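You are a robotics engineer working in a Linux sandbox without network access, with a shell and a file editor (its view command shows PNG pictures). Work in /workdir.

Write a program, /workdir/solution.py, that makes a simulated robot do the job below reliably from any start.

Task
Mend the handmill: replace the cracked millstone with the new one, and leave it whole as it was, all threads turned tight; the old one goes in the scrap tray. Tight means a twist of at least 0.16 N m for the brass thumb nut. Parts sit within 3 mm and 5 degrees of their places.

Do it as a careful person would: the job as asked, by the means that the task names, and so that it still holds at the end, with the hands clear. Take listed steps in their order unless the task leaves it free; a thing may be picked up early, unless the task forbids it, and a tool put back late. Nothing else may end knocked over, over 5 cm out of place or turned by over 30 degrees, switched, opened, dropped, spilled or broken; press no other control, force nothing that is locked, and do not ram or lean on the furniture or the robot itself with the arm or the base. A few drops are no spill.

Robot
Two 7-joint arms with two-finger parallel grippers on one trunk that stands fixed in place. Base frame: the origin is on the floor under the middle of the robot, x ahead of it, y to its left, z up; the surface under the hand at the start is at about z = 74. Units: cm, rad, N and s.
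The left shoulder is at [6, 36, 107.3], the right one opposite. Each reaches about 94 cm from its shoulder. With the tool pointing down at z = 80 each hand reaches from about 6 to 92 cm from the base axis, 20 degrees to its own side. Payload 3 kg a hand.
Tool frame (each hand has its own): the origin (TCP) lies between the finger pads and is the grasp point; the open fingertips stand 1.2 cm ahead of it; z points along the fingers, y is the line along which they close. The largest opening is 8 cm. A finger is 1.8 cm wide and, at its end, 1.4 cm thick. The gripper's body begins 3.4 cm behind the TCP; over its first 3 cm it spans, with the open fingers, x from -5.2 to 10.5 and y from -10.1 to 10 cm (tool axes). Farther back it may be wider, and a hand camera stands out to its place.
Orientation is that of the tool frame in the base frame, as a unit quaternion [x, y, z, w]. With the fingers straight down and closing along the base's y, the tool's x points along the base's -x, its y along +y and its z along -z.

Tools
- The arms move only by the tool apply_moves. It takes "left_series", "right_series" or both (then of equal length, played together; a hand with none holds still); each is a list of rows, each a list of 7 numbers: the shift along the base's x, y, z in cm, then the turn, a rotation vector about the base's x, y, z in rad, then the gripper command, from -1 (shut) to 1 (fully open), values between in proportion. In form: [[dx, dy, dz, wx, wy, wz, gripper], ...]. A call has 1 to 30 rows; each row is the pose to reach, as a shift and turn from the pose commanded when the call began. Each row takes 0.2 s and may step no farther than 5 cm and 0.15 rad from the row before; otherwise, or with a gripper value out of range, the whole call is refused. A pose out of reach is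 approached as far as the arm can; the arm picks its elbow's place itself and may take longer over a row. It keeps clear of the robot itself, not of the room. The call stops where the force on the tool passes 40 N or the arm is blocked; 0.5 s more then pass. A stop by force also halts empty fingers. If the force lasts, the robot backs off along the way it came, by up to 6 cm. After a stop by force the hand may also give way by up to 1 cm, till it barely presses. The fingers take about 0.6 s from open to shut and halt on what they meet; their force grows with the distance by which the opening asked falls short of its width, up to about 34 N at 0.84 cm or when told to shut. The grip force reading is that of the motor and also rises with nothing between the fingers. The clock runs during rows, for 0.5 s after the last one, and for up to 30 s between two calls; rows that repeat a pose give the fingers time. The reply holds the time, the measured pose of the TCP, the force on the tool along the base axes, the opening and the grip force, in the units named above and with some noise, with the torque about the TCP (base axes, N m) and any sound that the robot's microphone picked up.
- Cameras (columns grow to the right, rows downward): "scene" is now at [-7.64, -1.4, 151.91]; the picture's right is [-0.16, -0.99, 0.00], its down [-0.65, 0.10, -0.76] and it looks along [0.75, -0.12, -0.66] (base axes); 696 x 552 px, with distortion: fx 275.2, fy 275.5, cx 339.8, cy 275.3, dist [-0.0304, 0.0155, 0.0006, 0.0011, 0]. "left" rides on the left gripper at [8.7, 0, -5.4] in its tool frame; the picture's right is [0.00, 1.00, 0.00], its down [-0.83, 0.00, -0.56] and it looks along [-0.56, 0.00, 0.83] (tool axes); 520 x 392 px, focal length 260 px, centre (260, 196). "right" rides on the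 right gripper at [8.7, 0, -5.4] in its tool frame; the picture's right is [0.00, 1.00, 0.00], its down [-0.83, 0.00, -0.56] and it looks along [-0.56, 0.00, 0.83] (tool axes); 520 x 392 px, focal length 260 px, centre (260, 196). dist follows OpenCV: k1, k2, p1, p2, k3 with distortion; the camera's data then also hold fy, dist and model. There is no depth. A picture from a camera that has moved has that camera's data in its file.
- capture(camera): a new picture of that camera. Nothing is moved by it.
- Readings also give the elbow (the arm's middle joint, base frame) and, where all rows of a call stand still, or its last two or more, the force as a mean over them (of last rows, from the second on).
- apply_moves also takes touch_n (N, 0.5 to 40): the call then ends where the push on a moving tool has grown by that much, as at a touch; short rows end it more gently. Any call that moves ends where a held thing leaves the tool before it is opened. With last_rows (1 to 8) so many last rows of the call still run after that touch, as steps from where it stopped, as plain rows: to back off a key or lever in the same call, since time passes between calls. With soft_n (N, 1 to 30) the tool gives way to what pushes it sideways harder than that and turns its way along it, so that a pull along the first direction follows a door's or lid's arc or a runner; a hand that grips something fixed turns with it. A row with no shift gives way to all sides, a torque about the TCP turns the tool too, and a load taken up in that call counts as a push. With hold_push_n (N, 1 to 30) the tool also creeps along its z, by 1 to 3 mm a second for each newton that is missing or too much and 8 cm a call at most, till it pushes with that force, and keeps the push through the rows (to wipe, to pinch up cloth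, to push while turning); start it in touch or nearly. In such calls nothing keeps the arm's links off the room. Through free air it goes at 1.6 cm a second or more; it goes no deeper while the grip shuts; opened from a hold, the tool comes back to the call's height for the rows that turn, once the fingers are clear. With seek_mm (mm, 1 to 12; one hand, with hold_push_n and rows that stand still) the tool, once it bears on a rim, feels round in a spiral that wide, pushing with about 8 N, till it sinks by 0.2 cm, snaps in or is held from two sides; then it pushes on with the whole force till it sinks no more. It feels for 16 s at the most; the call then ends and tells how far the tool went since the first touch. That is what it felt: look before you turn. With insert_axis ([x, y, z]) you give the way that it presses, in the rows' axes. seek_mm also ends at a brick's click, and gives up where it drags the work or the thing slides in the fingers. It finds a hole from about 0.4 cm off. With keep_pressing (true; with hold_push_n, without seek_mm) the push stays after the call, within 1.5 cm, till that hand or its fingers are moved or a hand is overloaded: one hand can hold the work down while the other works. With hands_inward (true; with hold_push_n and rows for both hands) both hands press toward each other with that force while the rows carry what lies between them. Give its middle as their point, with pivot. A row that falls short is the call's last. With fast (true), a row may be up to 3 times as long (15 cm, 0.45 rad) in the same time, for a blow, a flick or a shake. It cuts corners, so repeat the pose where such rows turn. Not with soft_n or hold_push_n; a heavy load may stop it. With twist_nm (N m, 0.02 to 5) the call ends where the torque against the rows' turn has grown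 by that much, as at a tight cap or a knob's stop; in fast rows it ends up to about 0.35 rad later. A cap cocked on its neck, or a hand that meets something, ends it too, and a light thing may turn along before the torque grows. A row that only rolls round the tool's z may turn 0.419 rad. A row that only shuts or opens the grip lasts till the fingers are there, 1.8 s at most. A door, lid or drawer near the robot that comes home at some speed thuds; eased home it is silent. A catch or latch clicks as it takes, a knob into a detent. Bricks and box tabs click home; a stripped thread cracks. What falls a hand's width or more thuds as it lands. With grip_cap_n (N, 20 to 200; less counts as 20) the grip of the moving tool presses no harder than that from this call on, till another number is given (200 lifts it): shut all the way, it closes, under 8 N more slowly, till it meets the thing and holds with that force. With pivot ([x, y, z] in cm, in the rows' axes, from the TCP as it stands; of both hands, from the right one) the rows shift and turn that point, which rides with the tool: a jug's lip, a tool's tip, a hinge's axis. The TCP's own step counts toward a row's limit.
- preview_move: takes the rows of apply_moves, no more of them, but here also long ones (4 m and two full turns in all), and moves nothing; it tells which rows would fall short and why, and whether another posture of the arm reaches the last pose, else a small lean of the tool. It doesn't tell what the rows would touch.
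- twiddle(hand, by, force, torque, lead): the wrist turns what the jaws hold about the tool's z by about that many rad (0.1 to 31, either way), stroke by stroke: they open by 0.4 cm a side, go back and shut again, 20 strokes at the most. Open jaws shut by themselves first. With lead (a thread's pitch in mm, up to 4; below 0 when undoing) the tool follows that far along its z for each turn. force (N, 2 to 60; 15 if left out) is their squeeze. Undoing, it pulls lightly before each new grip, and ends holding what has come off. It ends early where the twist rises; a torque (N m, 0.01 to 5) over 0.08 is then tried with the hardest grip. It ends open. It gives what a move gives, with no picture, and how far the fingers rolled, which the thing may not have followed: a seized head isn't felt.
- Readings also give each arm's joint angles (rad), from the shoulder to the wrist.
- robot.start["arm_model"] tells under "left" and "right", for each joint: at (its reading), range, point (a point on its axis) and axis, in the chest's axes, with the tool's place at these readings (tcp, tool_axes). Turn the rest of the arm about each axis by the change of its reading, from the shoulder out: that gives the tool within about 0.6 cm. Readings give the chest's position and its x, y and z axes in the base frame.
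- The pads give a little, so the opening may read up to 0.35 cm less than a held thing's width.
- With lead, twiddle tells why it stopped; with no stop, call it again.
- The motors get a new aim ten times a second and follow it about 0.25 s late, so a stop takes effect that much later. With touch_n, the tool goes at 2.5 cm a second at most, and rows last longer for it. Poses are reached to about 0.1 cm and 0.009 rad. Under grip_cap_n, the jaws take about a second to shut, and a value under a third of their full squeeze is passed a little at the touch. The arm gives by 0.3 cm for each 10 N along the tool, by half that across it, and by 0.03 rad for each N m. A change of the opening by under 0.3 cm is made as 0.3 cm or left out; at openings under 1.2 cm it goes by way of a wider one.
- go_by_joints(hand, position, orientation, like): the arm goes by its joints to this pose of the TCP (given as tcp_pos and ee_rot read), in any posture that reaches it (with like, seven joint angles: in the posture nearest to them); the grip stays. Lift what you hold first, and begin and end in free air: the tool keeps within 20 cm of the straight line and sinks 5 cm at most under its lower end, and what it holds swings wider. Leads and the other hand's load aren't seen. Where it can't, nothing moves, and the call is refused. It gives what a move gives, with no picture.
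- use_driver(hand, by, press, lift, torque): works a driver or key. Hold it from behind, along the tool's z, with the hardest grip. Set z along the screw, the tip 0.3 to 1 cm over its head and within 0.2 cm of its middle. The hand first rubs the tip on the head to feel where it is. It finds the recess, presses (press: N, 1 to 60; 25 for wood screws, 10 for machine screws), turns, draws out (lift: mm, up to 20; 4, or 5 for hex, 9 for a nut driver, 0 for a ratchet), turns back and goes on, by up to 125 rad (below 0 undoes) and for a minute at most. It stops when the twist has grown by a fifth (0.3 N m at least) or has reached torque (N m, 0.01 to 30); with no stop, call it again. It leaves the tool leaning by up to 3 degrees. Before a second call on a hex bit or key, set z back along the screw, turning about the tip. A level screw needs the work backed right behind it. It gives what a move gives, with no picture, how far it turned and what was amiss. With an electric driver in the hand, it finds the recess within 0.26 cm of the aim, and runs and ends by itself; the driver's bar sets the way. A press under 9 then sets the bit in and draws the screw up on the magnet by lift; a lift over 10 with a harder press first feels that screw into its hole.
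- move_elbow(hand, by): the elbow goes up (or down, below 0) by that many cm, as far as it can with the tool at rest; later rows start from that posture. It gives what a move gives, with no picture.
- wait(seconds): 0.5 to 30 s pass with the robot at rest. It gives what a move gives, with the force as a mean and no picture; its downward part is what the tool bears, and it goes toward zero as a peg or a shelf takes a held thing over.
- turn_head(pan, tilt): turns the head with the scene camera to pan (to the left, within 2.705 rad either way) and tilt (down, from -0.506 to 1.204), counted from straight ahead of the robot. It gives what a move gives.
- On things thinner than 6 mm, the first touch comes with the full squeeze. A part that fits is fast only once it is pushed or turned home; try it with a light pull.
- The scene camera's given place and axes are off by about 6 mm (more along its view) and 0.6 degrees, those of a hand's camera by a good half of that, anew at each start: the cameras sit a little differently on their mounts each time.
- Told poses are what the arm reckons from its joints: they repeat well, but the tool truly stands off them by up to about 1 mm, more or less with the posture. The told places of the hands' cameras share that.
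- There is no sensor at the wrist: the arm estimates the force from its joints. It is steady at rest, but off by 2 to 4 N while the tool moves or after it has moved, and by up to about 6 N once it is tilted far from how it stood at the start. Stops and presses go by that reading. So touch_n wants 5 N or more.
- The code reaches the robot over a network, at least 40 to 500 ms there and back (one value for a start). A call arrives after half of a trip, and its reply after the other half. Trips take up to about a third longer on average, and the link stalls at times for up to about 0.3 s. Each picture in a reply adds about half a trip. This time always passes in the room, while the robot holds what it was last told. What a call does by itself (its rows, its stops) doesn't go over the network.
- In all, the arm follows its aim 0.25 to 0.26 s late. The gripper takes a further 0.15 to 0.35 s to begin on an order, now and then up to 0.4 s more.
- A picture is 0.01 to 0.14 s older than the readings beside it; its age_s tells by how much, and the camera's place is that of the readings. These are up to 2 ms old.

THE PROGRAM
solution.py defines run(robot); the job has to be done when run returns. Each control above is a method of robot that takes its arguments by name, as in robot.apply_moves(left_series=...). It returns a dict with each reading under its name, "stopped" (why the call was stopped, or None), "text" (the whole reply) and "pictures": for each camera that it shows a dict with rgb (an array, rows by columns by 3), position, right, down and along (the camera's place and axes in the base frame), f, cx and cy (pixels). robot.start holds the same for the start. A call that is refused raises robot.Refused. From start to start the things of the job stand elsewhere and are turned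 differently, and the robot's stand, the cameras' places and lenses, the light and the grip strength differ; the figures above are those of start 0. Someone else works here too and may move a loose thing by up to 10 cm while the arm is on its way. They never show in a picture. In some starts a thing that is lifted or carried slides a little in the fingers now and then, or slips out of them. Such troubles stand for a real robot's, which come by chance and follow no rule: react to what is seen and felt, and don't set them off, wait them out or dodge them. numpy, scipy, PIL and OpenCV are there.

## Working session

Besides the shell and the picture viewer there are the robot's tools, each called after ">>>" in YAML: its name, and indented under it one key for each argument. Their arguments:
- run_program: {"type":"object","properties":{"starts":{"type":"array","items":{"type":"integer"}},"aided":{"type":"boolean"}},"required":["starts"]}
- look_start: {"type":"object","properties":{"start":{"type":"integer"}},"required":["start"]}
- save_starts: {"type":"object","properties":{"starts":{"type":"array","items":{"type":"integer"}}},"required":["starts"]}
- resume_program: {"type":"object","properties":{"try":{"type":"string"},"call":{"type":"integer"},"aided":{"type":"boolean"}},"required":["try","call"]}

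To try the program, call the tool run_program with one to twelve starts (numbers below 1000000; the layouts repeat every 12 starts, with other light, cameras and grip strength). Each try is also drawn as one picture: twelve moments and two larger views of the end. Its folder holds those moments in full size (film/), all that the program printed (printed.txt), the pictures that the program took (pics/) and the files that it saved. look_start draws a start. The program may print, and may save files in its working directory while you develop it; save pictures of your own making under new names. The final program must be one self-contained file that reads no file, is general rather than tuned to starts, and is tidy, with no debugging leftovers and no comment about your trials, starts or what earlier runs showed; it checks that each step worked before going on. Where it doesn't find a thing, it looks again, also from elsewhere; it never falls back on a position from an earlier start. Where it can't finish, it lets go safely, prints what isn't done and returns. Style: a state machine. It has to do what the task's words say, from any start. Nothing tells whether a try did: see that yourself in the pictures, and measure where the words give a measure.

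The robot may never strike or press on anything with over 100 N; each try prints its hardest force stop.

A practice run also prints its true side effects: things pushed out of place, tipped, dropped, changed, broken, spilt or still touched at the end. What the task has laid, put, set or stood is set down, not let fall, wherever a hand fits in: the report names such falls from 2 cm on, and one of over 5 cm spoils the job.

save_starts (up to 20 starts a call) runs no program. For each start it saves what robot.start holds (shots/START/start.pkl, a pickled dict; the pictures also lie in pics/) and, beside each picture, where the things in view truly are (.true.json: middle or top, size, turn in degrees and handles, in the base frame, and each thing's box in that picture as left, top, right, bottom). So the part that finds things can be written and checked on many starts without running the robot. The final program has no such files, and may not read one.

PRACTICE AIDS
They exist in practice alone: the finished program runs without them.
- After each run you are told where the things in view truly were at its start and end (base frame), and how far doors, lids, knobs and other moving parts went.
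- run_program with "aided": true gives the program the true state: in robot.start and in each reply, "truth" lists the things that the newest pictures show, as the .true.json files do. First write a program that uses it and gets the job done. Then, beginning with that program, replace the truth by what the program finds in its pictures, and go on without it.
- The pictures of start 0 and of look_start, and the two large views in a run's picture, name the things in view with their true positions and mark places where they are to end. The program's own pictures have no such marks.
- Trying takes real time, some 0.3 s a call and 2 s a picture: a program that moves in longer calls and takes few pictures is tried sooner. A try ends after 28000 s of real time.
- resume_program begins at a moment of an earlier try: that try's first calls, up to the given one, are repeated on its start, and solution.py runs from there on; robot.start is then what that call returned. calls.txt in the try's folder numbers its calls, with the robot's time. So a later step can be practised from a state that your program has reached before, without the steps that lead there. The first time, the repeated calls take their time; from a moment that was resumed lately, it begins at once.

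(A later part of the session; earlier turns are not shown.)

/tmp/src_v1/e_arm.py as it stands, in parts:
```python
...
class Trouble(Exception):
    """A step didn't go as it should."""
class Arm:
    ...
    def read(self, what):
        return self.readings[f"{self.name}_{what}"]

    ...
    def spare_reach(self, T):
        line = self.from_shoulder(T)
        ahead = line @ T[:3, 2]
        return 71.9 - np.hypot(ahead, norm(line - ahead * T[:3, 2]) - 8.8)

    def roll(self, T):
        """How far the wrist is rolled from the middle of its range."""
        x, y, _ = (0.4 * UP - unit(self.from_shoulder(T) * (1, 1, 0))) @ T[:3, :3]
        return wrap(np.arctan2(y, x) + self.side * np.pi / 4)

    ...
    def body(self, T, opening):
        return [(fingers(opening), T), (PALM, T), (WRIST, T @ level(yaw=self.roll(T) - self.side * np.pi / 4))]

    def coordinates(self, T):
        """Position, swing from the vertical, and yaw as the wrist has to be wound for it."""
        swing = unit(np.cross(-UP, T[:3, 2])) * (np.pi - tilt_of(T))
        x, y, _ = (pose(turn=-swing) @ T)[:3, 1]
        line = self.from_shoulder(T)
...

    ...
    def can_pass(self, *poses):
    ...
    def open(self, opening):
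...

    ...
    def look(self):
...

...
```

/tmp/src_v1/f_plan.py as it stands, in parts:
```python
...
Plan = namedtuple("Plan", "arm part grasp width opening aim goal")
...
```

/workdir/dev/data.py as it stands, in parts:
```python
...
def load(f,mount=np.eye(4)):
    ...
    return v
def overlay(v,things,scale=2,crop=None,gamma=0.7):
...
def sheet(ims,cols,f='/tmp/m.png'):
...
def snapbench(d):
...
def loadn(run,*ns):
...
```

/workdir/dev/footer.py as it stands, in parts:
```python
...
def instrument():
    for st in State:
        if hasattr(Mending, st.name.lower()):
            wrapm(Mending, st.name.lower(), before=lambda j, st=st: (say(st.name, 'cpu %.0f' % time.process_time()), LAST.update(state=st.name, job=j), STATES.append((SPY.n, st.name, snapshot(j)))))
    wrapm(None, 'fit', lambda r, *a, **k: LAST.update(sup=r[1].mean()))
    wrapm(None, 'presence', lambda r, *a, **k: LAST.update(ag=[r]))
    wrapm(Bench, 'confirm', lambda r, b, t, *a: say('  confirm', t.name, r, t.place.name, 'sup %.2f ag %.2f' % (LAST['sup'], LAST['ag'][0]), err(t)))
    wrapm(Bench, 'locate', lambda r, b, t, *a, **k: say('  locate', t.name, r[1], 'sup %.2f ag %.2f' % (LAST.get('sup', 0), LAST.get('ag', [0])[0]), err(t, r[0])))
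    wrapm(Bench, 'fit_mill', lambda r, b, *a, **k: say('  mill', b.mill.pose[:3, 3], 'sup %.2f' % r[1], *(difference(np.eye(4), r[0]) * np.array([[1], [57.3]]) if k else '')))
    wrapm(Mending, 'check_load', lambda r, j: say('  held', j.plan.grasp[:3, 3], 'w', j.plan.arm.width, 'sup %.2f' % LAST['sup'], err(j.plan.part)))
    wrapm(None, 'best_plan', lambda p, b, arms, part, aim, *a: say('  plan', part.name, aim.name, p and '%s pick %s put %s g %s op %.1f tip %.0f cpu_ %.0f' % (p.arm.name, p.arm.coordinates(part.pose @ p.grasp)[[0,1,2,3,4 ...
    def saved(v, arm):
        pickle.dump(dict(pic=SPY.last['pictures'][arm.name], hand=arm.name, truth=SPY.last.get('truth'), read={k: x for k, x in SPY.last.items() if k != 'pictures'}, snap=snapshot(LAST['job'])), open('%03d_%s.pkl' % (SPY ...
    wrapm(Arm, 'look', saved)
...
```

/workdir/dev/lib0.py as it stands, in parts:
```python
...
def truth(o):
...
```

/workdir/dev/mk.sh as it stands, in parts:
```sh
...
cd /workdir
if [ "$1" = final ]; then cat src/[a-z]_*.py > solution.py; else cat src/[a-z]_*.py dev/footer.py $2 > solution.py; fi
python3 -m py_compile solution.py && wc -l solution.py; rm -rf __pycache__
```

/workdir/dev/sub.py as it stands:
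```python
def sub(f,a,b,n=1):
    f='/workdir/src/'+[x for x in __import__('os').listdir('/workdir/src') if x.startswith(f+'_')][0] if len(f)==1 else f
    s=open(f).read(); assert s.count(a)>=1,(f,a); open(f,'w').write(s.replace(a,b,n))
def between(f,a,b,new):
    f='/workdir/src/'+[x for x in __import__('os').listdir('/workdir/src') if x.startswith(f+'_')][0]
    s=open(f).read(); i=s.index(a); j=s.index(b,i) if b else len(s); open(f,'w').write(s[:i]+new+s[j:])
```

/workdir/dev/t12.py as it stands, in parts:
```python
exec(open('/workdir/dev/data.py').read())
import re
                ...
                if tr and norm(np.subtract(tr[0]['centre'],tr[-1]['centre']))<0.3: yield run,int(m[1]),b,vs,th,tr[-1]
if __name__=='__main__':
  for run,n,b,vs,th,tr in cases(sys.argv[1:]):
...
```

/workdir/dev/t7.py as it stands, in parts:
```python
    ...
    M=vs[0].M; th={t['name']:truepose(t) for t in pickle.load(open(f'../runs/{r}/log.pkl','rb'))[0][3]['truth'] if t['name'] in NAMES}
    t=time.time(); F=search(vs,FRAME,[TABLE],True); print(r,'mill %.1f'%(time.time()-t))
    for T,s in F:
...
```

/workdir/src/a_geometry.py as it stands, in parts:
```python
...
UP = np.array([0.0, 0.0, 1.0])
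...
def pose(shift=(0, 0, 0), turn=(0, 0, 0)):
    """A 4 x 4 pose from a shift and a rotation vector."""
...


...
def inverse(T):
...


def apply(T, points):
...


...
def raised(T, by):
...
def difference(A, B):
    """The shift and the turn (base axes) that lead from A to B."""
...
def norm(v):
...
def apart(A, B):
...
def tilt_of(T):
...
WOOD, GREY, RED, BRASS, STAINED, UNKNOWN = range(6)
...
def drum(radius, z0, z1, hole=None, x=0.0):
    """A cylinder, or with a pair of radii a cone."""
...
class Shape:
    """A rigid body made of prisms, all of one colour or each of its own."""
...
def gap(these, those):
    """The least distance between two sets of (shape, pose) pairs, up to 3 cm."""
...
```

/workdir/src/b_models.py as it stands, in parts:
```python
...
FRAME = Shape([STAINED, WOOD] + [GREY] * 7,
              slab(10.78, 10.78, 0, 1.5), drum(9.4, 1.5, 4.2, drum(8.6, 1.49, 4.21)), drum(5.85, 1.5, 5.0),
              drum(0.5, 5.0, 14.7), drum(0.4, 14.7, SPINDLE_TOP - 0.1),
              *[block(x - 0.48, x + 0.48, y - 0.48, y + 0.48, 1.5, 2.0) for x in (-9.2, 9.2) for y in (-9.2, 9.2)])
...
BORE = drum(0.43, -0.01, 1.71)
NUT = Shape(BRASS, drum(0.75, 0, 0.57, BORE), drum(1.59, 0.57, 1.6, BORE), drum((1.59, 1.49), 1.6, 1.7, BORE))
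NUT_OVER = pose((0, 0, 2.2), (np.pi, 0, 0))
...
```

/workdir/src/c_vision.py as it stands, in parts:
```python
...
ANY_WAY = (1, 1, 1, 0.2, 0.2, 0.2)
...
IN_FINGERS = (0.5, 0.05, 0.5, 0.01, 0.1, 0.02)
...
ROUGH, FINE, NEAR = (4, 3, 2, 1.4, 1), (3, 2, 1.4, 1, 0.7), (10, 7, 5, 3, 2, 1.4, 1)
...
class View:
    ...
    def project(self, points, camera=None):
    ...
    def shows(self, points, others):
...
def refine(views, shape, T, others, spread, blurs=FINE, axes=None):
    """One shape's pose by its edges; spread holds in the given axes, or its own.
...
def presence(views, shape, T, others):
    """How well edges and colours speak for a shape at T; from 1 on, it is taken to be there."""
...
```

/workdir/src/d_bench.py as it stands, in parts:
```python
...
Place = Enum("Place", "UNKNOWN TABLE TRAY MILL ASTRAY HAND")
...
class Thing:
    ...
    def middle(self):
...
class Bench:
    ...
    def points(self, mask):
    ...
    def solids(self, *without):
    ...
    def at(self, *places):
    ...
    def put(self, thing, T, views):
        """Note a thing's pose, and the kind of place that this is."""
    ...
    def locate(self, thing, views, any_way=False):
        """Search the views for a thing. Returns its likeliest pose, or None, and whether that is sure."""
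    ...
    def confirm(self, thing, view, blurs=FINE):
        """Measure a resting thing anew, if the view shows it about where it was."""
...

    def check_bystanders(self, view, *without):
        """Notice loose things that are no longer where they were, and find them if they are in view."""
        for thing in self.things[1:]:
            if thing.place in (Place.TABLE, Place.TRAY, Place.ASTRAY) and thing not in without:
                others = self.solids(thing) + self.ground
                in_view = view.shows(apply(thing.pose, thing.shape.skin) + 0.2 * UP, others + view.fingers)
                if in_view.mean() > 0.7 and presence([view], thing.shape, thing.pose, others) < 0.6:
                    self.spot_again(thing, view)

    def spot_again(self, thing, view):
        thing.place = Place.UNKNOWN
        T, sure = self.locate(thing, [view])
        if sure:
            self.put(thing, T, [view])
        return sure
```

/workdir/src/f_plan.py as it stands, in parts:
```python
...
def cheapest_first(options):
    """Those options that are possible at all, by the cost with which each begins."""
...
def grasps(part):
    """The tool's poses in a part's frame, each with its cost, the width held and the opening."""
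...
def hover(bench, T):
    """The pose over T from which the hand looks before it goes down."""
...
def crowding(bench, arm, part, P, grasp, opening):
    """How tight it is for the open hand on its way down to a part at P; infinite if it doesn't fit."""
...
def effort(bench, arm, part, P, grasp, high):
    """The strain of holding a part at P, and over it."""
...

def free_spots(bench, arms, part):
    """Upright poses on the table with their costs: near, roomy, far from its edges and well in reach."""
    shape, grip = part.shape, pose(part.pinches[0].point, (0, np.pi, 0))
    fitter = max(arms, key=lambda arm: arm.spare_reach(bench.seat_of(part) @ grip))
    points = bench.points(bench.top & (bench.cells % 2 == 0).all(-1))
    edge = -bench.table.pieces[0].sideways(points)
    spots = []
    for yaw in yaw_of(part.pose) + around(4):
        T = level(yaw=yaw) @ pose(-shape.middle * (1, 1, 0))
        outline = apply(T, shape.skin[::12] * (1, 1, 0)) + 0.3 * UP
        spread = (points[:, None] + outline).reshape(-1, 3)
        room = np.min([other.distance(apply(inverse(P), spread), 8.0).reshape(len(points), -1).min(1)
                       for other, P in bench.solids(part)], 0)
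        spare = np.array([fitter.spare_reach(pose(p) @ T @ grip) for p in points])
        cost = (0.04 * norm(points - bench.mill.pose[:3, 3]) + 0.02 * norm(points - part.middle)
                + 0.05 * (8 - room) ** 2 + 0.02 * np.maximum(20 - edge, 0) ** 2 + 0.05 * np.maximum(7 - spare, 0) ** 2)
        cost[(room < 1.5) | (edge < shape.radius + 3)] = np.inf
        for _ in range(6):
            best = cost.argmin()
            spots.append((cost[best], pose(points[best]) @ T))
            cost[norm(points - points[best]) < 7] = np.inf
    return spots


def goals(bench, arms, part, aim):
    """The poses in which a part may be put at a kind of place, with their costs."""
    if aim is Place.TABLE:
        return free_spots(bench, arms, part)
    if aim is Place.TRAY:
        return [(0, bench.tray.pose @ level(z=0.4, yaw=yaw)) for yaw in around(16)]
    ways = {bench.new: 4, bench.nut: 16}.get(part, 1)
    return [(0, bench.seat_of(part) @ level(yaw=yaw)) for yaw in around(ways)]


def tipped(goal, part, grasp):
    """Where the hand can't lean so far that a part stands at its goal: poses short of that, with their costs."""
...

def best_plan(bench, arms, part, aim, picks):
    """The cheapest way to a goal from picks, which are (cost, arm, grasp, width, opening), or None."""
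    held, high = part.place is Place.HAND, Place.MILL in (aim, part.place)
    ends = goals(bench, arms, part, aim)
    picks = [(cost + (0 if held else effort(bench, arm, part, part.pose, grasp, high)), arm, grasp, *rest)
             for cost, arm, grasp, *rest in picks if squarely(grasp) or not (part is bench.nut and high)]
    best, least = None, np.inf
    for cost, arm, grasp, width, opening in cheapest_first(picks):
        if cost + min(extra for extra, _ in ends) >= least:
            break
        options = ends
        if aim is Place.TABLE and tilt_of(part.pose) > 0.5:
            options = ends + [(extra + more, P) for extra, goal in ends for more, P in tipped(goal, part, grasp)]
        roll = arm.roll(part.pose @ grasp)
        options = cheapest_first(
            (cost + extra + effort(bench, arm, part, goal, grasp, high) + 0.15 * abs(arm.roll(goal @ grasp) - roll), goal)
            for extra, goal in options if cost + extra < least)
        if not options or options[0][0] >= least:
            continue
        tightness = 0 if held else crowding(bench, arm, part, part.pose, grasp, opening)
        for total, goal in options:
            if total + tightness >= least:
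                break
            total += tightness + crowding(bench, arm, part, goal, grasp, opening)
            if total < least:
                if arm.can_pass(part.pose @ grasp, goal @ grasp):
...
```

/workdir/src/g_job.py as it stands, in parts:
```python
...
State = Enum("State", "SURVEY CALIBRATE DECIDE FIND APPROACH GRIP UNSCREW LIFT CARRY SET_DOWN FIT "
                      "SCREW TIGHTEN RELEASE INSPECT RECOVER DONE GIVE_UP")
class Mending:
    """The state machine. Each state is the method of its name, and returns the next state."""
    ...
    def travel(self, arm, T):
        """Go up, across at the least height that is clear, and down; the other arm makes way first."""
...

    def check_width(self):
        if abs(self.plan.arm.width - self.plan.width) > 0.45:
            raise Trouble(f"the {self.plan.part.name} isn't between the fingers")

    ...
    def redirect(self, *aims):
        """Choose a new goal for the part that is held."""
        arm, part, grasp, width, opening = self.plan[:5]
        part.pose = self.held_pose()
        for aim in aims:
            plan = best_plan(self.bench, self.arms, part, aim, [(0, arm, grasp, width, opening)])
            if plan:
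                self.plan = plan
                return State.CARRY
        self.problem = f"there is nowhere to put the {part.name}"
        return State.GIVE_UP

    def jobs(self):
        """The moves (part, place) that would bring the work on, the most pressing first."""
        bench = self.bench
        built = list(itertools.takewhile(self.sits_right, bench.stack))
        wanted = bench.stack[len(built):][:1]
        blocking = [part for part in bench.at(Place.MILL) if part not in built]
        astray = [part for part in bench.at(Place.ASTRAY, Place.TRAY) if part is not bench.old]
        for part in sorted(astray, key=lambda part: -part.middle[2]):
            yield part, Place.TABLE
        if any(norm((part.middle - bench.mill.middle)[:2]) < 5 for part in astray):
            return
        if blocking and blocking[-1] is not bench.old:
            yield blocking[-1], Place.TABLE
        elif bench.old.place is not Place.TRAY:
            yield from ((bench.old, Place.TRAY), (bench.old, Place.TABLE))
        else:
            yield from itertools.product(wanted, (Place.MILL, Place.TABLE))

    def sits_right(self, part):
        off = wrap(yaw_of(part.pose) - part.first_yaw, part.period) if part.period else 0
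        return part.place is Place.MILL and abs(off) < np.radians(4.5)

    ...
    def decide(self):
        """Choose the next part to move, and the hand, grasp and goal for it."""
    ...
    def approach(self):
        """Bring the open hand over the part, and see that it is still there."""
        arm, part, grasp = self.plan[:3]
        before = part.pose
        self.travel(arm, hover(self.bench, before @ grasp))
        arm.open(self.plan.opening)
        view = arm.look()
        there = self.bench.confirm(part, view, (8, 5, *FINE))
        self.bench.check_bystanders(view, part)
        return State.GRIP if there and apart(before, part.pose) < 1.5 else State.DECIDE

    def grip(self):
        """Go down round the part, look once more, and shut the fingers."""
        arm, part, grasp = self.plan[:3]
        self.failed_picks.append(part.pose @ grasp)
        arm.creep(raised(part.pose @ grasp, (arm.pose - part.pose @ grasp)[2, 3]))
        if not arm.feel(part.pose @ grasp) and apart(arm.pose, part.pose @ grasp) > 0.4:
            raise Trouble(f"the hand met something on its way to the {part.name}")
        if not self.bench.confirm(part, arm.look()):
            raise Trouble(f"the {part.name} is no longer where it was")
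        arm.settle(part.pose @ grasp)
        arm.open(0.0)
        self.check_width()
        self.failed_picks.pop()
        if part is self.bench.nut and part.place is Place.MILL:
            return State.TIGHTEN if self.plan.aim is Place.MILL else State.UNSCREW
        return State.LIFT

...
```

```bash
cd /workdir && python3 - <<'EOF'
exec(open('dev/sub.py').read())
between('g','    def jobs(self):','    def sits_right','''    def jobs(self):
        """The moves (part, place) that would bring the work on, the most pressing first."""
        bench = self.bench
        built = list(itertools.takewhile(self.sits_right, bench.stack))
        blocking = [part for part in bench.at(Place.MILL) if part not in built]
        astray = bench.at(Place.ASTRAY) + [part for part in bench.at(Place.TRAY) if part is not bench.old]
        if astray:
            for part in sorted(astray, key=lambda part: -part.middle[2]):
                yield from [(part, Place.TRAY)] * (part is bench.old) + [(part, Place.TABLE)]
            for neighbour in bench.at(Place.TABLE) + bench.at(Place.MILL)[-1:]:
                if any(norm(neighbour.middle - part.middle) < 15 for part in astray):
                    yield neighbour, Place.TABLE
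        elif blocking and blocking[-1] is not bench.old:
            yield blocking[-1], Place.TABLE
        elif bench.old.place is not Place.TRAY:
            yield from ((bench.old, Place.TRAY), (bench.old, Place.TABLE))
        else:
            yield from itertools.product(bench.stack[len(built):][:1], (Place.MILL, Place.TABLE))

''')
sub('g',"""        before = part.pose
        self.travel(arm, hover(self.bench, before @ grasp))
        arm.open(self.plan.opening)
        view = arm.look()
        there = self.bench.confirm(part, view, (8, 5, *FINE))
        self.bench.check_bystanders(view, part)
        return State.GRIP if there and apart(before, part.pose) < 1.5 else State.DECIDE
""","""        self.travel(arm, hover(self.bench, part.pose @ grasp))
        arm.open(self.plan.opening)
        view = arm.look()
        there = self.lies_as_planned(view, (8, 5, *FINE))
        return State.GRIP if self.bench.check_bystanders(view, part) and there else State.DECIDE
""")
sub('g',"""        if not self.bench.confirm(part, arm.look()):
            raise Trouble(f"the {part.name} is no longer""","""        if not self.lies_as_planned(arm.look(), FINE):
            raise Trouble(f"the {part.name} is no longer""")
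sub('g',"""    def check_width(self):""","""    def lies_as_planned(self, view, blurs):
        part, before = self.plan.part, self.plan.part.pose
        there = self.bench.confirm(part, view, blurs)
        shift, turn = difference(before, part.pose)
        return there and norm(shift) < 1.5 and norm(turn) < 0.25

    def check_width(self):""")
between('d','    def check_bystanders','    def spot_again','''    def check_bystanders(self, view, *without):
        """Whether the loose things in view are where they were; those that aren't are looked for."""
        unmoved = True
        for thing in self.things[1:]:
            if thing.place in (Place.TABLE, Place.TRAY, Place.ASTRAY) and thing not in without:
                others = self.solids(thing) + self.ground
                in_view = view.shows(apply(thing.pose, thing.shape.skin) + 0.2 * UP, others + view.fingers)
                if in_view.mean() > 0.7 and presence([view], thing.shape, thing.pose, others) < 0.8:
                    self.spot_again(thing, view)
                    unmoved = False
        return unmoved

''')
EOF
cat > dev/t13.py <<'EOF'
exec(open('/workdir/dev/data.py').read())
class FakeRobot:
    start=pickle.load(open('/workdir/shots/0/start.pkl','rb')); n=0
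    def preview_move(s,**k): assert len(list(k.values())[0])<=30; FakeRobot.n+=1; return {'text':''}
def mkjob(run,state='DECIDE',k=0):
    job=Mending(FakeRobot()); job.make_way=lambda *a:None
    job.bench=snapbench([s for n,name,s in pickle.load(open(f'/workdir/runs/{run}/states.pkl','rb')) if name==state][k]); return job
def show(p): return '%s>%s %s g%s op%.1f %s -> %s tip %.0f'%(p.part.name[:7],p.aim.name,p.arm.name[0],p.grasp[:3,3],p.opening,p.arm.coordinates(p.part.pose@p.grasp)[[3,4,6]],p.arm.coordinates(p.goal@p.grasp)[[0,1,3,4,6]],np.degrees(tilt_of(p.goal)))
if __name__=='__main__':
  for i in sys.argv[1:]:
    job=mkjob('011_start'+i); b=job.bench; out=[]
    for _ in range(10):
        t0=time.time(); FakeRobot.n=0; st=job.decide(); p=job.plan
        if st is not State.APPROACH: break
        c=p.arm.coordinates(p.goal@p.grasp)
        out.append('%s>%s %s(%.0f,%.0f) l%.0f %.0fs/%d'%(p.part.name[:5],p.aim.name[:2],p.arm.name[0],c[0],c[1],np.degrees(norm(c[3:6])),time.time()-t0,FakeRobot.n)); b.put(p.part,p.goal,[]); job.tight=True
    print(i,st.name,' '.join(out))
EOF
python3 dev/t13.py 0 1 2 3 4 5 & python3 dev/t13.py 6 7 8 9 10 11; wait
```

```text
0 GIVE_UP thumb>TA r(74,-48) l0 2s/1 hoppe>TA r(68,-58) l0 4s/1 crank>TA r(61,14) l0 1s/2 crack>TR r(73,-29) l36 1s/1
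1 INSPECT thumb>TA l(72,26) l0 1s/1 hoppe>TA l(74,56) l0 3s/1 crank>TA l(79,26) l0 3s/1 crack>TR r(81,-20) l36 1s/1 new s>MI l(72,10) l36 1s/2 crank>MI l(73,2) l0 0s/1 hoppe>MI l(73,10) l0 1s/1 thumb>MI l(73,10) l0 0s/2
2 INSPECT thumb>TA r(74,-42) l0 1s/1 hoppe>TA r(74,-56) l0 4s/1 crank>TA r(81,-40) l0 1s/2 crack>TR r(77,-24) l36 1s/1 new s>MI l(72,-0) l36 1s/1 crank>MI r(73,-8) l0 0s/1 hoppe>MI r(73,-0) l0 1s/1 thumb>MI r(73,-0) l0 0s/1
3 INSPECT thumb>TA l(76,42) l0 1s/1 hoppe>TA l(70,54) l0 4s/1 crank>TA r(74,-51) l0 1s/1 crack>TR r(77,-22) l36 1s/1 new s>MI l(72,0) l36 1s/1 crank>MI r(73,-8) l0 0s/1 hoppe>MI l(73,0) l0 1s/1 thumb>MI l(73,0) l0 0s/1
4 INSPECT thumb>TA l(78,34) l0 1s/1 hoppe>TA l(80,18) l0 3s/1 crank>TA r(79,-48) l0 2s/1 crack>TR r(70,-30) l36 1s/1 new s>MI l(72,-0) l36 1s/2 crank>MI r(73,-8) l0 0s/1 hoppe>MI l(73,-0) l0 1s/1 thumb>MI l(73,-0) l0 0s/1
5 INSPECT thumb>TA r(76,-26) l0 1s/1 hoppe>TA r(74,-60) l0 4s/1 crank>TA r(66,7) l0 2s/1 crack>TR r(73,-40) l36 1s/1 new s>MI l(72,-10) l36 0s/1 crank>MI r(73,-18) l0 0s/1 hoppe>MI r(73,-10) l0 1s/1 thumb>MI r(73,-10) l0 0s/2
6 INSPECT thumb>TA l(80,28) l0 2s/2 hoppe>TA l(78,46) l0 4s/1 crank>TA l(79,38) l0 2s/1 crack>TR r(74,-17) l36 1s/1 new s>MI l(72,10) l36 1s/2 crank>MI l(73,2) l0 1s/1 hoppe>MI l(73,10) l0 1s/1 thumb>MI l(73,10) l0 1s/2
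7 INSPECT thumb>TA l(78,40) l0 1s/1 hoppe>TA l(78,54) l0 4s/1 crank>TA r(79,-40) l0 1s/2 crack>TR r(73,-24) l36 0s/1 new s>MI l(77,5) l36 1s/1 crank>MI r(78,-3) l0 0s/1 hoppe>MI l(78,5) l0 1s/1 thumb>MI l(78,5) l0 0s/1
8 INSPECT thumb>TA l(78,34) l0 2s/1 hoppe>TA l(74,48) l0 3s/1 crank>TA r(82,-27) l0 1s/1 crack>TR l(66,-24) l36 1s/1 new s>MI l(72,0) l36 1s/1 crank>MI r(73,-8) l0 0s/1 hoppe>MI l(73,0) l0 1s/1 thumb>MI l(73,0) l0 0s/1
9 INSPECT thumb>TA l(76,18) l0 2s/1 hoppe>TA l(80,42) l0 4s/1 crank>TA r(75,-18) l0 1s/1 crack>TR r(82,-29) l36 1s/1 new s>MI l(72,-0) l36 1s/1 crank>MI r(73,-8) l0 0s/1 hoppe>MI l(73,-0) l0 1s/1 thumb>MI l(73,-0) l0 0s/1
10 INSPECT thumb>TA l(78,18) l0 1s/1 hoppe>TA l(80,36) l0 3s/1 crank>TA r(79,-42) l0 1s/1 crack>TR r(71,-27) l36 1s/1 new s>MI l(72,0) l36 1s/1 crank>MI r(73,-8) l0 0s/1 hoppe>MI l(73,0) l0 1s/1 thumb>MI l(73,0) l0 0s/1
11 INSPECT thumb>TA l(70,22) l0 2s/2 hoppe>TA l(74,52) l0 3s/1 crank>TA r(80,-23) l0 1s/1 crack>TR r(66,-25) l36 1s/1 new s>MI l(72,5) l36 1s/1 crank>MI r(73,-3) l0 0s/1 hoppe>MI l(73,5) l0 1s/1 thumb>MI l(73,5) l0 0s/1
```

>>> save_starts:
  starts: [100,101,102,103,104,105,106,107,108,109,110,111,112,113,114,115,116,117,118,119]

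```text
shots/100: start.pkl, pics/000_scene.true.json, pics/000_right.true.json, pics/000_left.true.json
shots/101: start.pkl, pics/000_scene.true.json, pics/000_right.true.json, pics/000_left.true.json
shots/102: start.pkl, pics/000_scene.true.json, pics/000_right.true.json, pics/000_left.true.json
shots/103: start.pkl, pics/000_scene.true.json, pics/000_right.true.json, pics/000_left.true.json
shots/104: start.pkl, pics/000_scene.true.json, pics/000_right.true.json, pics/000_left.true.json
shots/105: start.pkl, pics/000_scene.true.json, pics/000_right.true.json, pics/000_left.true.json
shots/106: start.pkl, pics/000_scene.true.json, pics/000_right.true.json, pics/000_left.true.json
shots/107: start.pkl, pics/000_scene.true.json, pics/000_right.true.json, pics/000_left.true.json
shots/108: start.pkl, pics/000_scene.true.json, pics/000_right.true.json, pics/000_left.true.json
shots/109: start.pkl, pics/000_scene.true.json, pics/000_right.true.json, pics/000_left.true.json
shots/110: start.pkl, pics/000_scene.true.json, pics/000_right.true.json, pics/000_left.true.json
shots/111: start.pkl, pics/000_scene.true.json, pics/000_right.true.json, pics/000_left.true.json
shots/112: start.pkl, pics/000_scene.true.json, pics/000_right.true.json, pics/000_left.true.json
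shots/113: start.pkl, pics/000_scene.true.json, pics/000_right.true.json, pics/000_left.true.json
shots/114: start.pkl, pics/000_scene.true.json, pics/000_right.true.json, pics/000_left.true.json
shots/115: start.pkl, pics/000_scene.true.json, pics/000_right.true.json, pics/000_left.true.json
shots/116: start.pkl, pics/000_scene.true.json, pics/000_right.true.json, pics/000_left.true.json
shots/117: start.pkl, pics/000_scene.true.json, pics/000_right.true.json, pics/000_left.true.json
shots/118: start.pkl, pics/000_scene.true.json, pics/000_right.true.json, pics/000_left.true.json
shots/119: start.pkl, pics/000_scene.true.json, pics/000_right.true.json, pics/000_left.true.json
```

```bash
cd /workdir && cat > /tmp/t.py <<'EOF'
__name__='x'
exec(open('/workdir/dev/t13.py').read())
b,vs=loadn('011_start0',3,4)
job=mkjob('011_start0'); b=job.bench
sc=cv2.imread('start0/pics/000_scene.png')[:,:,::-1][60:452,90:610]
sheet([overlay(v,b.solids()+b.ground,1) for v in vs]+[sc],3)
print([c.pieces[0].top[:,:2].tolist() for c,_ in b.clutter], b.table.low,b.table.high)
for _ in range(4): job.decide(); p=job.plan; b.put(p.part,p.goal,[])
part=b.new
for arm in job.arms[:1]:
  for c,g,w,op in grasps(part):
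    T=part.pose@g
    if op>6 and g[2,3]>3.85 and np.pi-tilt_of(T)<0.7 and abs(arm.roll(T))<2.8:
        print(arm.name,arm.coordinates(T)[[3,4,6]],'eff %.1f %.1f'%(effort(b,arm,part,part.pose,g,True),effort(b,arm,part,part.pose,g,False)),'spare %.1f'%arm.spare_reach(T),'crowd %.1f'%crowding(b,arm,part,part.pose,g,op),'clut %.1f'%gap(arm.body(T,op),b.clutter),'own %.2f'%gap(arm.body(T,op),[(part.shape,part.pose)]),'mill %.1f'%gap(arm.body(T,op),[(FRAME,b.mill.pose)]))
EOF
python3 /tmp/t.py
```

```text
[[[113.0, 7.0], [99.0, 7.0], [96.0, 6.0], [96.0, -9.0], [100.0, -34.0], [125.0, -35.0], [125.0, -1.0]]] [ 54. -72.  -4.] [129.  65.   0.]
left [-0.    0.   -1.82] eff inf inf spare -1.0 crowd 0.0 clut 3.0 own 0.75 mill 3.0
left [ 0.3  -0.08 -1.82] eff inf inf spare -1.5 crowd 0.0 clut 2.8 own 0.44 mill 3.0
left [ 0.61 -0.15 -1.82] eff inf inf spare -2.8 crowd 0.0 clut 2.8 own 0.25 mill 2.1
left [-0.61  0.15 -1.82] eff inf inf spare -2.1 crowd 0.0 clut 3.0 own 0.25 mill 3.0
left [-0.3   0.08 -1.82] eff inf inf spare -1.2 crowd 0.0 clut 3.0 own 0.48 mill 3.0
left [-0.   -0.   -0.25] eff inf inf spare -1.0 crowd 0.0 clut 3.0 own 0.75 mill 3.0
left [ 0.08  0.3  -0.25] eff inf inf spare -7.9 crowd 0.0 clut 1.6 own 0.47 mill 2.9
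left [ 0.15  0.61 -0.25] eff inf inf spare -15.3 crowd inf clut -2.3 own 0.25 mill 2.5
left [-0.15 -0.61 -0.25] eff 2.4 2.4 spare 8.1 crowd inf clut 3.0 own 0.25 mill 1.5
left [-0.08 -0.3  -0.25] eff 1.3 1.3 spare 4.7 crowd 0.0 clut 3.0 own 0.47 mill 2.1
left [ 0.   -0.    1.32] eff inf inf spare -1.0 crowd 0.0 clut 3.0 own 0.75 mill 3.0
left [-0.3   0.08  1.32] eff inf inf spare -1.2 crowd 0.0 clut 3.0 own 0.48 mill 3.0
left [-0.61  0.15  1.32] eff inf inf spare -2.1 crowd 0.0 clut 3.0 own 0.25 mill 3.0
left [ 0.61 -0.15  1.32] eff inf inf spare -2.8 crowd inf clut 2.8 own 0.25 mill -0.7
left [ 0.3  -0.08  1.32] eff inf inf spare -1.5 crowd 0.7 clut 2.8 own 0.44 mill 0.8
left [ 0.    0.   -3.39] eff inf inf spare -1.0 crowd 0.0 clut 2.9 own 0.75 mill 3.0
left [-0.08 -0.3  -3.39] eff 1.0 1.0 spare 4.7 crowd 0.0 clut 3.0 own 0.47 mill 2.1
left [-0.15 -0.61 -3.39] eff 1.6 1.6 spare 8.1 crowd inf clut 3.0 own 0.25 mill 1.5
left [ 0.15  0.61 -3.39] eff inf inf spare -15.3 crowd inf clut -2.3 own 0.25 mill 2.5
left [ 0.08  0.3  -3.39] eff inf inf spare -7.9 crowd 0.0 clut 1.6 own 0.47 mill 2.9
```

View /tmp/m.png

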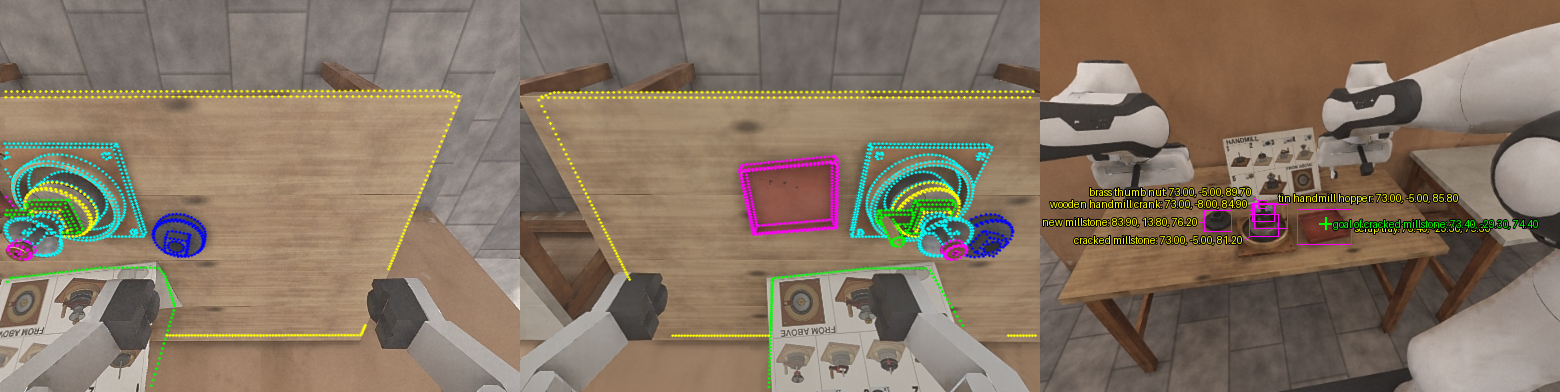

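```bash
cd /workdir && cat > /tmp/t.py <<'EOF'
__name__='x'
exec(open('/workdir/dev/t13.py').read())
job=mkjob('011_start0'); b=job.bench
for _ in range(4): job.decide(); p=job.plan; b.put(p.part,p.goal,[])
part=b.new; arm=job.arms[0]
print([(p.name,a.name) for p,a in job.jobs()], part.place, part.pose[2,3],b.z)
ends=cheapest_first(goals(b,job.arms,part,Place.TABLE))
gs=[(g,op) for c,g,w,op in grasps(part) if op>6 and g[2,3]>3.85 and np.isfinite(effort(b,arm,part,part.pose,g,False)+crowding(b,arm,part,part.pose,g,op))]
for c,P in ends[:8]:
    print('%.1f'%c,P[:3,3],['%.1f %.1f'%(effort(b,arm,part,P,g,False),crowding(b,arm,part,P,g,op)) for g,op in gs])
print(job.decide(),job.plan and show(job.plan))
EOF
python3 /tmp/t.py
```

```text
[('new stone', 'MILL'), ('new stone', 'TABLE')] Place.TABLE 74.0 73.98395184369267
6.5 [ 78.   -58.    73.98] ['inf 1.2', 'inf 1.2']
6.6 [ 78.   -58.    73.98] ['inf 1.0', 'inf 1.0']
6.6 [ 78.   -58.    73.98] ['inf inf', 'inf 0.0']
6.6 [ 78.   -58.    73.98] ['inf 0.0', 'inf 0.0']
7.1 [ 86.   -46.    73.98] ['inf 0.0', 'inf 0.0']
7.2 [ 86.   -46.    73.98] ['inf 0.0', 'inf 0.0']
7.2 [ 86.   -46.    73.98] ['inf 0.0', 'inf 0.0']
7.2 [ 86.   -46.    73.98] ['inf 0.0', 'inf 0.0']
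State.GIVE_UP None
```

```bash
cd /workdir && python3 - <<'EOF'
exec(open('dev/sub.py').read())
between('f','def free_spots(','    points = bench.points(','''def free_spots(bench, arm, part):
    """Upright poses on the table with their costs: near, roomy, far from its edges and well in reach."""
    shape, grip = part.shape, pose(part.pinches[0].point, (0, np.pi, 0))
''')
sub('f',"fitter.spare_reach","arm.spare_reach")
sub('f',"""(0.04 * norm(points - bench.mill.pose[:3, 3]) + 0.02 * norm(points - part.middle)
                + 0.05 * (8 - room) ** 2 + 0.02""","""(0.06 * norm(points - bench.mill.pose[:3, 3]) + 0.02 * norm(points - part.middle)
                + 0.04 * (8 - room) ** 2 + 0.02""")
sub('f',"def goals(bench, arms, part, aim):","def goals(bench, arm, part, aim):")
sub('f',"return free_spots(bench, arms, part)","return free_spots(bench, arm, part)")
sub('f',"def best_plan(bench, arms, part, aim, picks):","def best_plan(bench, part, aim, picks):")
sub('f',"    ends = goals(bench, arms, part, aim)\n","    ends = {arm: goals(bench, arm, part, aim) for arm in {pick[1] for pick in picks}}\n")
between('f',"        if cost + min(extra for extra, _ in ends) >= least:","        roll = arm.roll(",'''        options = [(cost + extra, goal) for extra, goal in ends[arm] if cost + extra < least]
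        if aim is Place.TABLE and tilt_of(part.pose) > 0.5:
            options += [(total + more, P) for total, goal in options for more, P in tipped(goal, part, grasp)]
''')
sub('f','''        options = cheapest_first(
            (cost + extra + effort(bench, arm, part, goal, grasp, high) + 0.15 * abs(arm.roll(goal @ grasp) - roll), goal)
            for extra, goal in options if cost + extra < least)
''','''        options = cheapest_first(
            (total + effort(bench, arm, part, goal, grasp, high) + 0.15 * abs(arm.roll(goal @ grasp) - roll), goal)
            for total, goal in options if total < least)
''')
sub('g',"best_plan(self.bench, self.arms, part","best_plan(self.bench, part",2)
s=open('dev/footer.py').read().replace("lambda p, b, arms, part, aim","lambda p, b, part, aim"); open('dev/footer.py','w').write(s)
EOF
sed -n '/^def best_plan/,$p' src/f_plan.py
cat > dev/t14.py <<'EOF'
__name__='x'
exec(open('/workdir/dev/t13.py').read())
def rest(part,x,y,R,z=74):
    P=pose((x,y,0),R.as_rotvec())@pose(-part.shape.middle); return raised(P,z-apply(P,part.shape.skin)[:,2].min())
E=lambda s,*a:Rotation.from_euler(s,a,degrees=True)
CASES=[('nut',E('xz',178,40)),('nut',E('xz',90,70)),('hopper',E('xz',157,20)),('hopper',E('zxz',30,63,100)),('crank',E('yz',151,50)),('crank',E('xz',-112.6,10)),('old',E('xz',179,10)),('nut',None)]
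for name,R in [CASES[int(i)] for i in sys.argv[1:]]:
    job=mkjob('011_start2'); b=job.bench; part=getattr(b,name)
    if R is None:
        b,vs=loadn('010_start7',95,97,99); job.bench=b; part=b.nut; T,s=b.locate(part,vs,True); print(apply(T,NUT.middle),np.degrees(tilt_of(T)),s); b.put(part,T,[])
    else: b.put(part,rest(part,72,42,R),[])
    t0=time.time(); FakeRobot.n=0; st=job.decide()
    print(name,'%.0f'%np.degrees(tilt_of(part.pose)),st.name,job.plan and show(job.plan),'%.0fs/%d'%(time.time()-t0,FakeRobot.n),flush=True)
EOF
ls runs/010_start7/09*find*; (python3 dev/t13.py 0 5; timeout 500 python3 dev/t14.py 0 1 7) & timeout 550 python3 dev/t14.py 3 4 5 2 6; wait
```

```text
def best_plan(bench, part, aim, picks):
    """The cheapest way to a goal from picks, which are (cost, arm, grasp, width, opening), or None."""
    held, high = part.place is Place.HAND, Place.MILL in (aim, part.place)
    ends = {arm: goals(bench, arm, part, aim) for arm in {pick[1] for pick in picks}}
    picks = [(cost + (0 if held else effort(bench, arm, part, part.pose, grasp, high)), arm, grasp, *rest)
             for cost, arm, grasp, *rest in picks if squarely(grasp) or not (part is bench.nut and high)]
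    best, least = None, np.inf
    for cost, arm, grasp, width, opening in cheapest_first(picks):
        options = [(cost + extra, goal) for extra, goal in ends[arm] if cost + extra < least]
        if aim is Place.TABLE and tilt_of(part.pose) > 0.5:
            options += [(total + more, P) for total, goal in options for more, P in tipped(goal, part, grasp)]
        roll = arm.roll(part.pose @ grasp)
        options = cheapest_first(
            (total + effort(bench, arm, part, goal, grasp, high) + 0.15 * abs(arm.roll(goal @ grasp) - roll), goal)
            for total, goal in options if total < least)
        if not options or options[0][0] >= least:
            continue
        tightness = 0 if held else crowding(bench, arm, part, part.pose, grasp, opening)
        for total, goal in options:
            if total + tightness >= least:
                break
            total += tightness + crowding(bench, arm, part, goal, grasp, opening)
            if total < least:
                if arm.can_pass(part.pose @ grasp, goal @ grasp):
                    best, least = Plan(arm, part, grasp, width, opening, aim, goal), total - 0.4
                elif not arm.can_pass(part.pose @ grasp):
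                    break
    return best


runs/010_start7/095_find.pkl
runs/010_start7/097_find.pkl
runs/010_start7/099_find.pkl
hopper 63 APPROACH hopper>TABLE l g[0.  0.  5.4] op2.7 [ 0.08  0.18 -2.9 ] -> [76.   36.    0.28 -0.9  -2.84] tip 0 10s/3
0 INSPECT thumb>TA l(70,14) l0 2s/2 hoppe>TA r(74,-50) l0 4s/1 crank>TA r(81,-44) l0 2s/1 crack>TR r(73,-29) l36 1s/1 new s>MI l(72,-5) l36 0s/1 crank>MI r(73,-13) l0 0s/1 hoppe>MI r(73,-5) l0 1s/1 thumb>MI l(73,-5) l0 0s/1
5 INSPECT thumb>TA r(76,-26) l0 1s/1 hoppe>TA r(74,-60) l0 3s/1 crank>TA r(68,5) l0 2s/1 crack>TR r(73,-40) l36 1s/1 new s>MI l(72,-10) l36 0s/1 crank>MI r(73,-18) l0 0s/1 hoppe>MI r(73,-10) l0 1s/1 thumb>MI r(73,-10) l0 0s/2
crank 151 APPROACH crank>TABLE l g[0.   0.   0.65] op8.0 [-0.33  0.28 -2.27] -> [73.28 36.75  0.96 -0.8  -2.27] tip 54 23s/4
crank 113 APPROACH crank>TABLE l g[ 8.   -0.55  6.2 ] op4.4 [-0.39 -0.07 -1.4 ] -> [75.12 33.07  0.22 -1.23 -2.97] tip 18 13s/3
nut 178 APPROACH thumb n>TABLE l g[-0.05  0.11  0.08] op5.5 [ 0.87  0.26 -1.26] -> [73.34 36.34 -0.22 -0.43 -0.48] tip 98 64s/8
hopper 157 APPROACH hopper>TABLE l g[0.   0.55 0.1 ] op6.7 [ 1.1   0.4  -1.22] -> [79.03 32.66 -0.45 -0.16 -1.22] tip 62 49s/5
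old 179 GIVE_UP None 11s/0
nut 90 APPROACH thumb n>TABLE l g[0.   0.52 1.52] op5.5 [ 0.11  0.3  -3.49] -> [77.9  29.72  0.89 -0.32 -1.92] tip 18 25s/4
[76.72 12.4  76.81] 60.33241543437413 True
nut 60 APPROACH new sto>TABLE l g[-0.    0.    3.65] op7.0 [-0.   -0.   -0.84] -> [78.   28.   -0.   -0.   -0.84] tip 0 32s/1
```

```bash
cd /workdir && python3 - <<'EOF'
exec(open('dev/sub.py').read())
between('f',"    for cost, arm, grasp, width, opening in cheapest_first(picks):","    return best\n",'''    for cost, arm, grasp, width, opening in cheapest_first(picks):
        if not held and any(cost + extra < least for extra, _ in ends[arm]):
            cost += crowding(bench, arm, part, part.pose, grasp, opening)
        options = [(cost + extra, goal) for extra, goal in ends[arm] if cost + extra < least]
        if aim is Place.TABLE and tilt_of(part.pose) > 0.5:
            options += [(total + more, P) for total, goal in options for more, P in tipped(goal, part, grasp)]
        roll = arm.roll(part.pose @ grasp)
        options = [(total + effort(bench, arm, part, goal, grasp, high) + 0.15 * abs(arm.roll(goal @ grasp) - roll),
                    goal) for total, goal in options if total < least]
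        for total, goal in cheapest_first(options):
            total += crowding(bench, arm, part, goal, grasp, opening) if total < least else 0
            if total < least:
                if arm.can_pass(part.pose @ grasp, goal @ grasp):
                    best, least = Plan(arm, part, grasp, width, opening, aim, goal), total - 0.4
                elif not arm.can_pass(part.pose @ grasp):
                    break
''')
EOF
cat > /tmp/t.py <<'EOF'
exec(open('/workdir/dev/data.py').read())
b,vs=loadn('010_start7',95,97,99); T,s=b.locate(b.nut,vs,True); others=b.solids(b.nut)
ms=[refine(vs,NUT,P,others,ANY_WAY) for P in (T,T@NUT_OVER)]
for m in ms: print(apply(m.pose,NUT.middle),np.degrees(tilt_of(m.pose)),m.support,m.evidence,gap([(NUT,m.pose)],others), apply(m.pose,NUT.skin)[:,2].min())
print(vs[0].truth['brass thumb nut'])
rows=[]
for m in [None]+ms:
  for v in vs:
    c=v.project(apply(T,NUT.middle)); r=32; box=np.round([c[0]-r,c[1]-r,c[0]+r,c[1]+r])
    rows.append(overlay(v,[(NUT,m.pose)]+[(FRAME,b.mill.pose)] if m else [],5,tuple(box),0.5))
sheet(rows,3)
EOF
python3 /tmp/t.py
```

```text
[76.73 12.4  76.78] 60.77746808792759 0.5085181968112432 60.75177625064214 -0.19696859911070108 75.25198855354776
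[76.71 11.99 77.17] 120.3229472459857 0.4444721973043672 44.145188788091346 -0.0314525026088921 75.41750465004958
{'name': 'brass thumb nut', 'centre': [76.7, 11.9, 77.4], 'size': [3.2, 3.2, 1.7], 'yaw': 168.0, 'tilt': 121, 'foot_top_z': [75.1, 79.6]}
```

View /tmp/m.png

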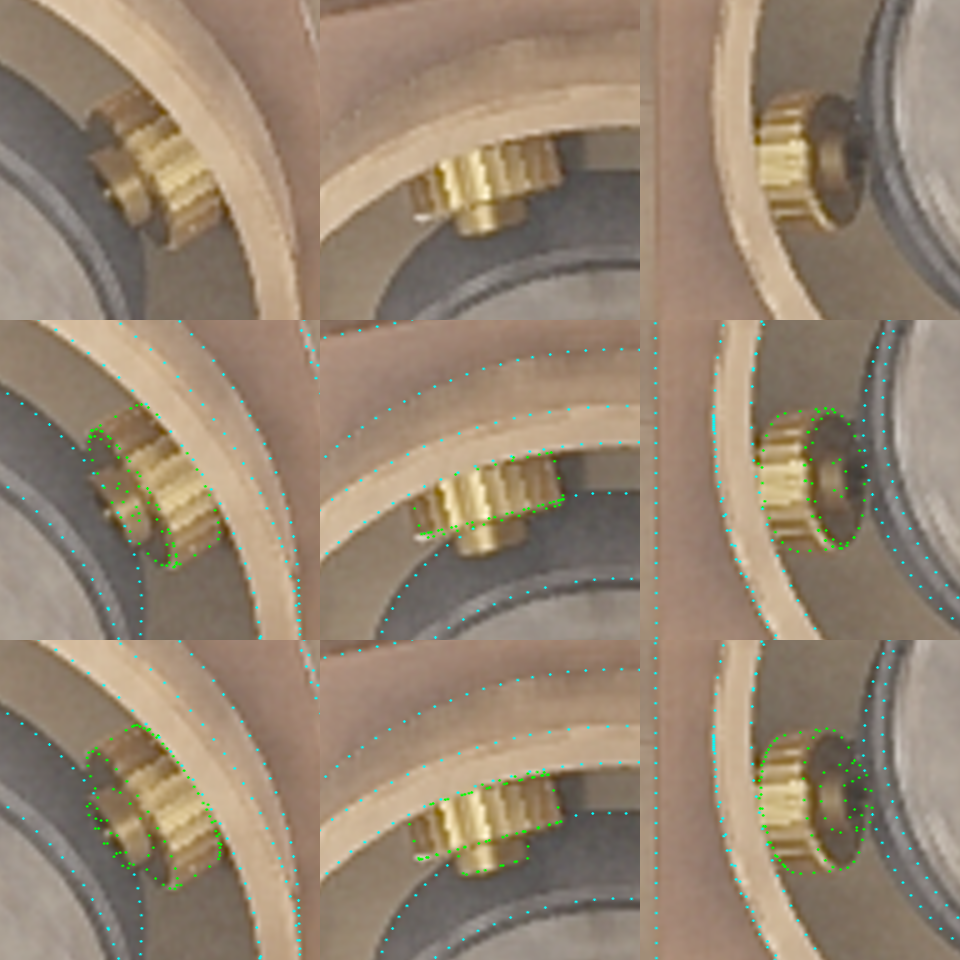

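```bash
cd /workdir && cat > /tmp/t.py <<'EOF'
exec(open('/workdir/dev/data.py').read())
b,vs=loadn('010_start7',95,97,99); T,s=b.locate(b.nut,vs,True); others=b.solids(b.nut)
if tilt_of(T)<1.5: T=T@NUT_OVER
T=refine(vs,NUT,T,others,ANY_WAY).pose
res=[]
def mk(r,h,ch,R=1.59):
    ps=[drum(r,0,h,BORE),drum(R,h,1.7-ch,BORE)]+([drum((R,R-ch),1.7-ch,1.7,BORE)] if ch else [])
    return Shape(BRASS,*ps)
for r,h,ch in itertools.product((0.55,0.6,0.65,0.7),(0.6,0.7,0.8),(0,0.1)):
    sh=mk(r,h,ch); m=refine(vs,sh,T,others,ANY_WAY); m2=refine(vs,sh,m.pose@pose((0,0,1.7+h),(np.pi,0,0)),others,ANY_WAY)
    res.append((round(m.evidence),round(m2.evidence),round(m.support,2),r,h,ch,apply(m.pose,sh.middle)))
for r in sorted(res,key=lambda r:-r[0])[:8]: print(*r)
# close views in the fingers
H=[]
for run in ('011_start1','011_start4','011_start7','011_start8','011_start9','011_start11'):
    f=sorted(glob.glob(f'runs/{run}/*_setdown.pkl'))[0]; b,(v,)=loadn(run,int(f.split('/')[-1][:3]))
    g=pickle.load(open(f,'rb'))['snap']['plan'][2]; H.append((v,v.tool@inverse(g)))
for h,ch in itertools.product((0.57,0.62,0.66,0.7,0.75),(0,0.1)):
    ms=[refine([v],mk(0.65,h,ch),T,[],IN_FINGERS,NEAR[3:],v.tool) for v,T in H]
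    print(h,ch,np.array([m.support for m in ms]),np.array([(inverse(m.pose)@v.tool)[2,3] for m,(v,_) in zip(ms,H)]))
sheet([overlay(v,[(mk(.65,.7,.1),refine([v],mk(.65,.7,.1),T,[],IN_FINGERS,NEAR[3:],v.tool).pose)],3,(190,255,330,385),0.6) for v,T in H[:3]],3)
EOF
python3 /tmp/t.py
```

```text
51 57 0.46 0.6 0.6 0.1 [76.7  12.01 77.27]
51 58 0.45 0.7 0.6 0.1 [76.7  11.98 77.2 ]
48 50 0.44 0.65 0.6 0.1 [76.7  12.   77.23]
43 54 0.43 0.55 0.6 0.1 [76.69 11.98 77.21]
39 51 0.4 0.55 0.7 0.1 [76.71 12.01 77.33]
38 49 0.4 0.7 0.7 0.1 [76.62 12.12 77.47]
37 27 0.4 0.7 0.8 0.1 [76.59 12.26 77.53]
33 48 0.39 0.65 0.7 0.1 [76.51 12.2  77.62]
0.57 0 [0.55 0.71 0.74 0.73 0.71 0.68] [1.33 1.45 1.34 1.38 1.49 1.69]
0.57 0.1 [0.54 0.68 0.79 0.66 0.72 0.77] [1.27 1.42 1.3  1.39 1.45 1.65]
0.62 0 [0.5  0.66 0.69 0.65 0.63 0.6 ] [1.18 1.38 1.43 1.33 1.56 1.56]
0.62 0.1 [0.59 0.71 0.82 0.68 0.72 0.77] [1.21 1.37 1.26 1.33 1.42 1.6 ]
0.66 0 [0.51 0.6  0.73 0.59 0.65 0.59] [1.44 1.32 1.38 1.27 1.52 1.66]
0.66 0.1 [0.6  0.68 0.78 0.67 0.7  0.73] [1.17 1.33 1.24 1.28 1.39 1.55]
0.7 0 [0.5  0.53 0.72 0.64 0.66 0.62] [1.27 1.29 1.33 1.42 1.47 1.6 ]
0.7 0.1 [0.57 0.64 0.73 0.62 0.65 0.68] [1.13 1.3  1.23 1.25 1.37 1.47]
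0.75 0 [0.51 0.6  0.68 0.59 0.6  0.62] [1.21 1.38 1.29 1.34 1.42 1.53]
0.75 0.1 [0.53 0.59 0.69 0.55 0.6  0.62] [1.1  1.29 1.24 1.19 1.38 1.43]
```

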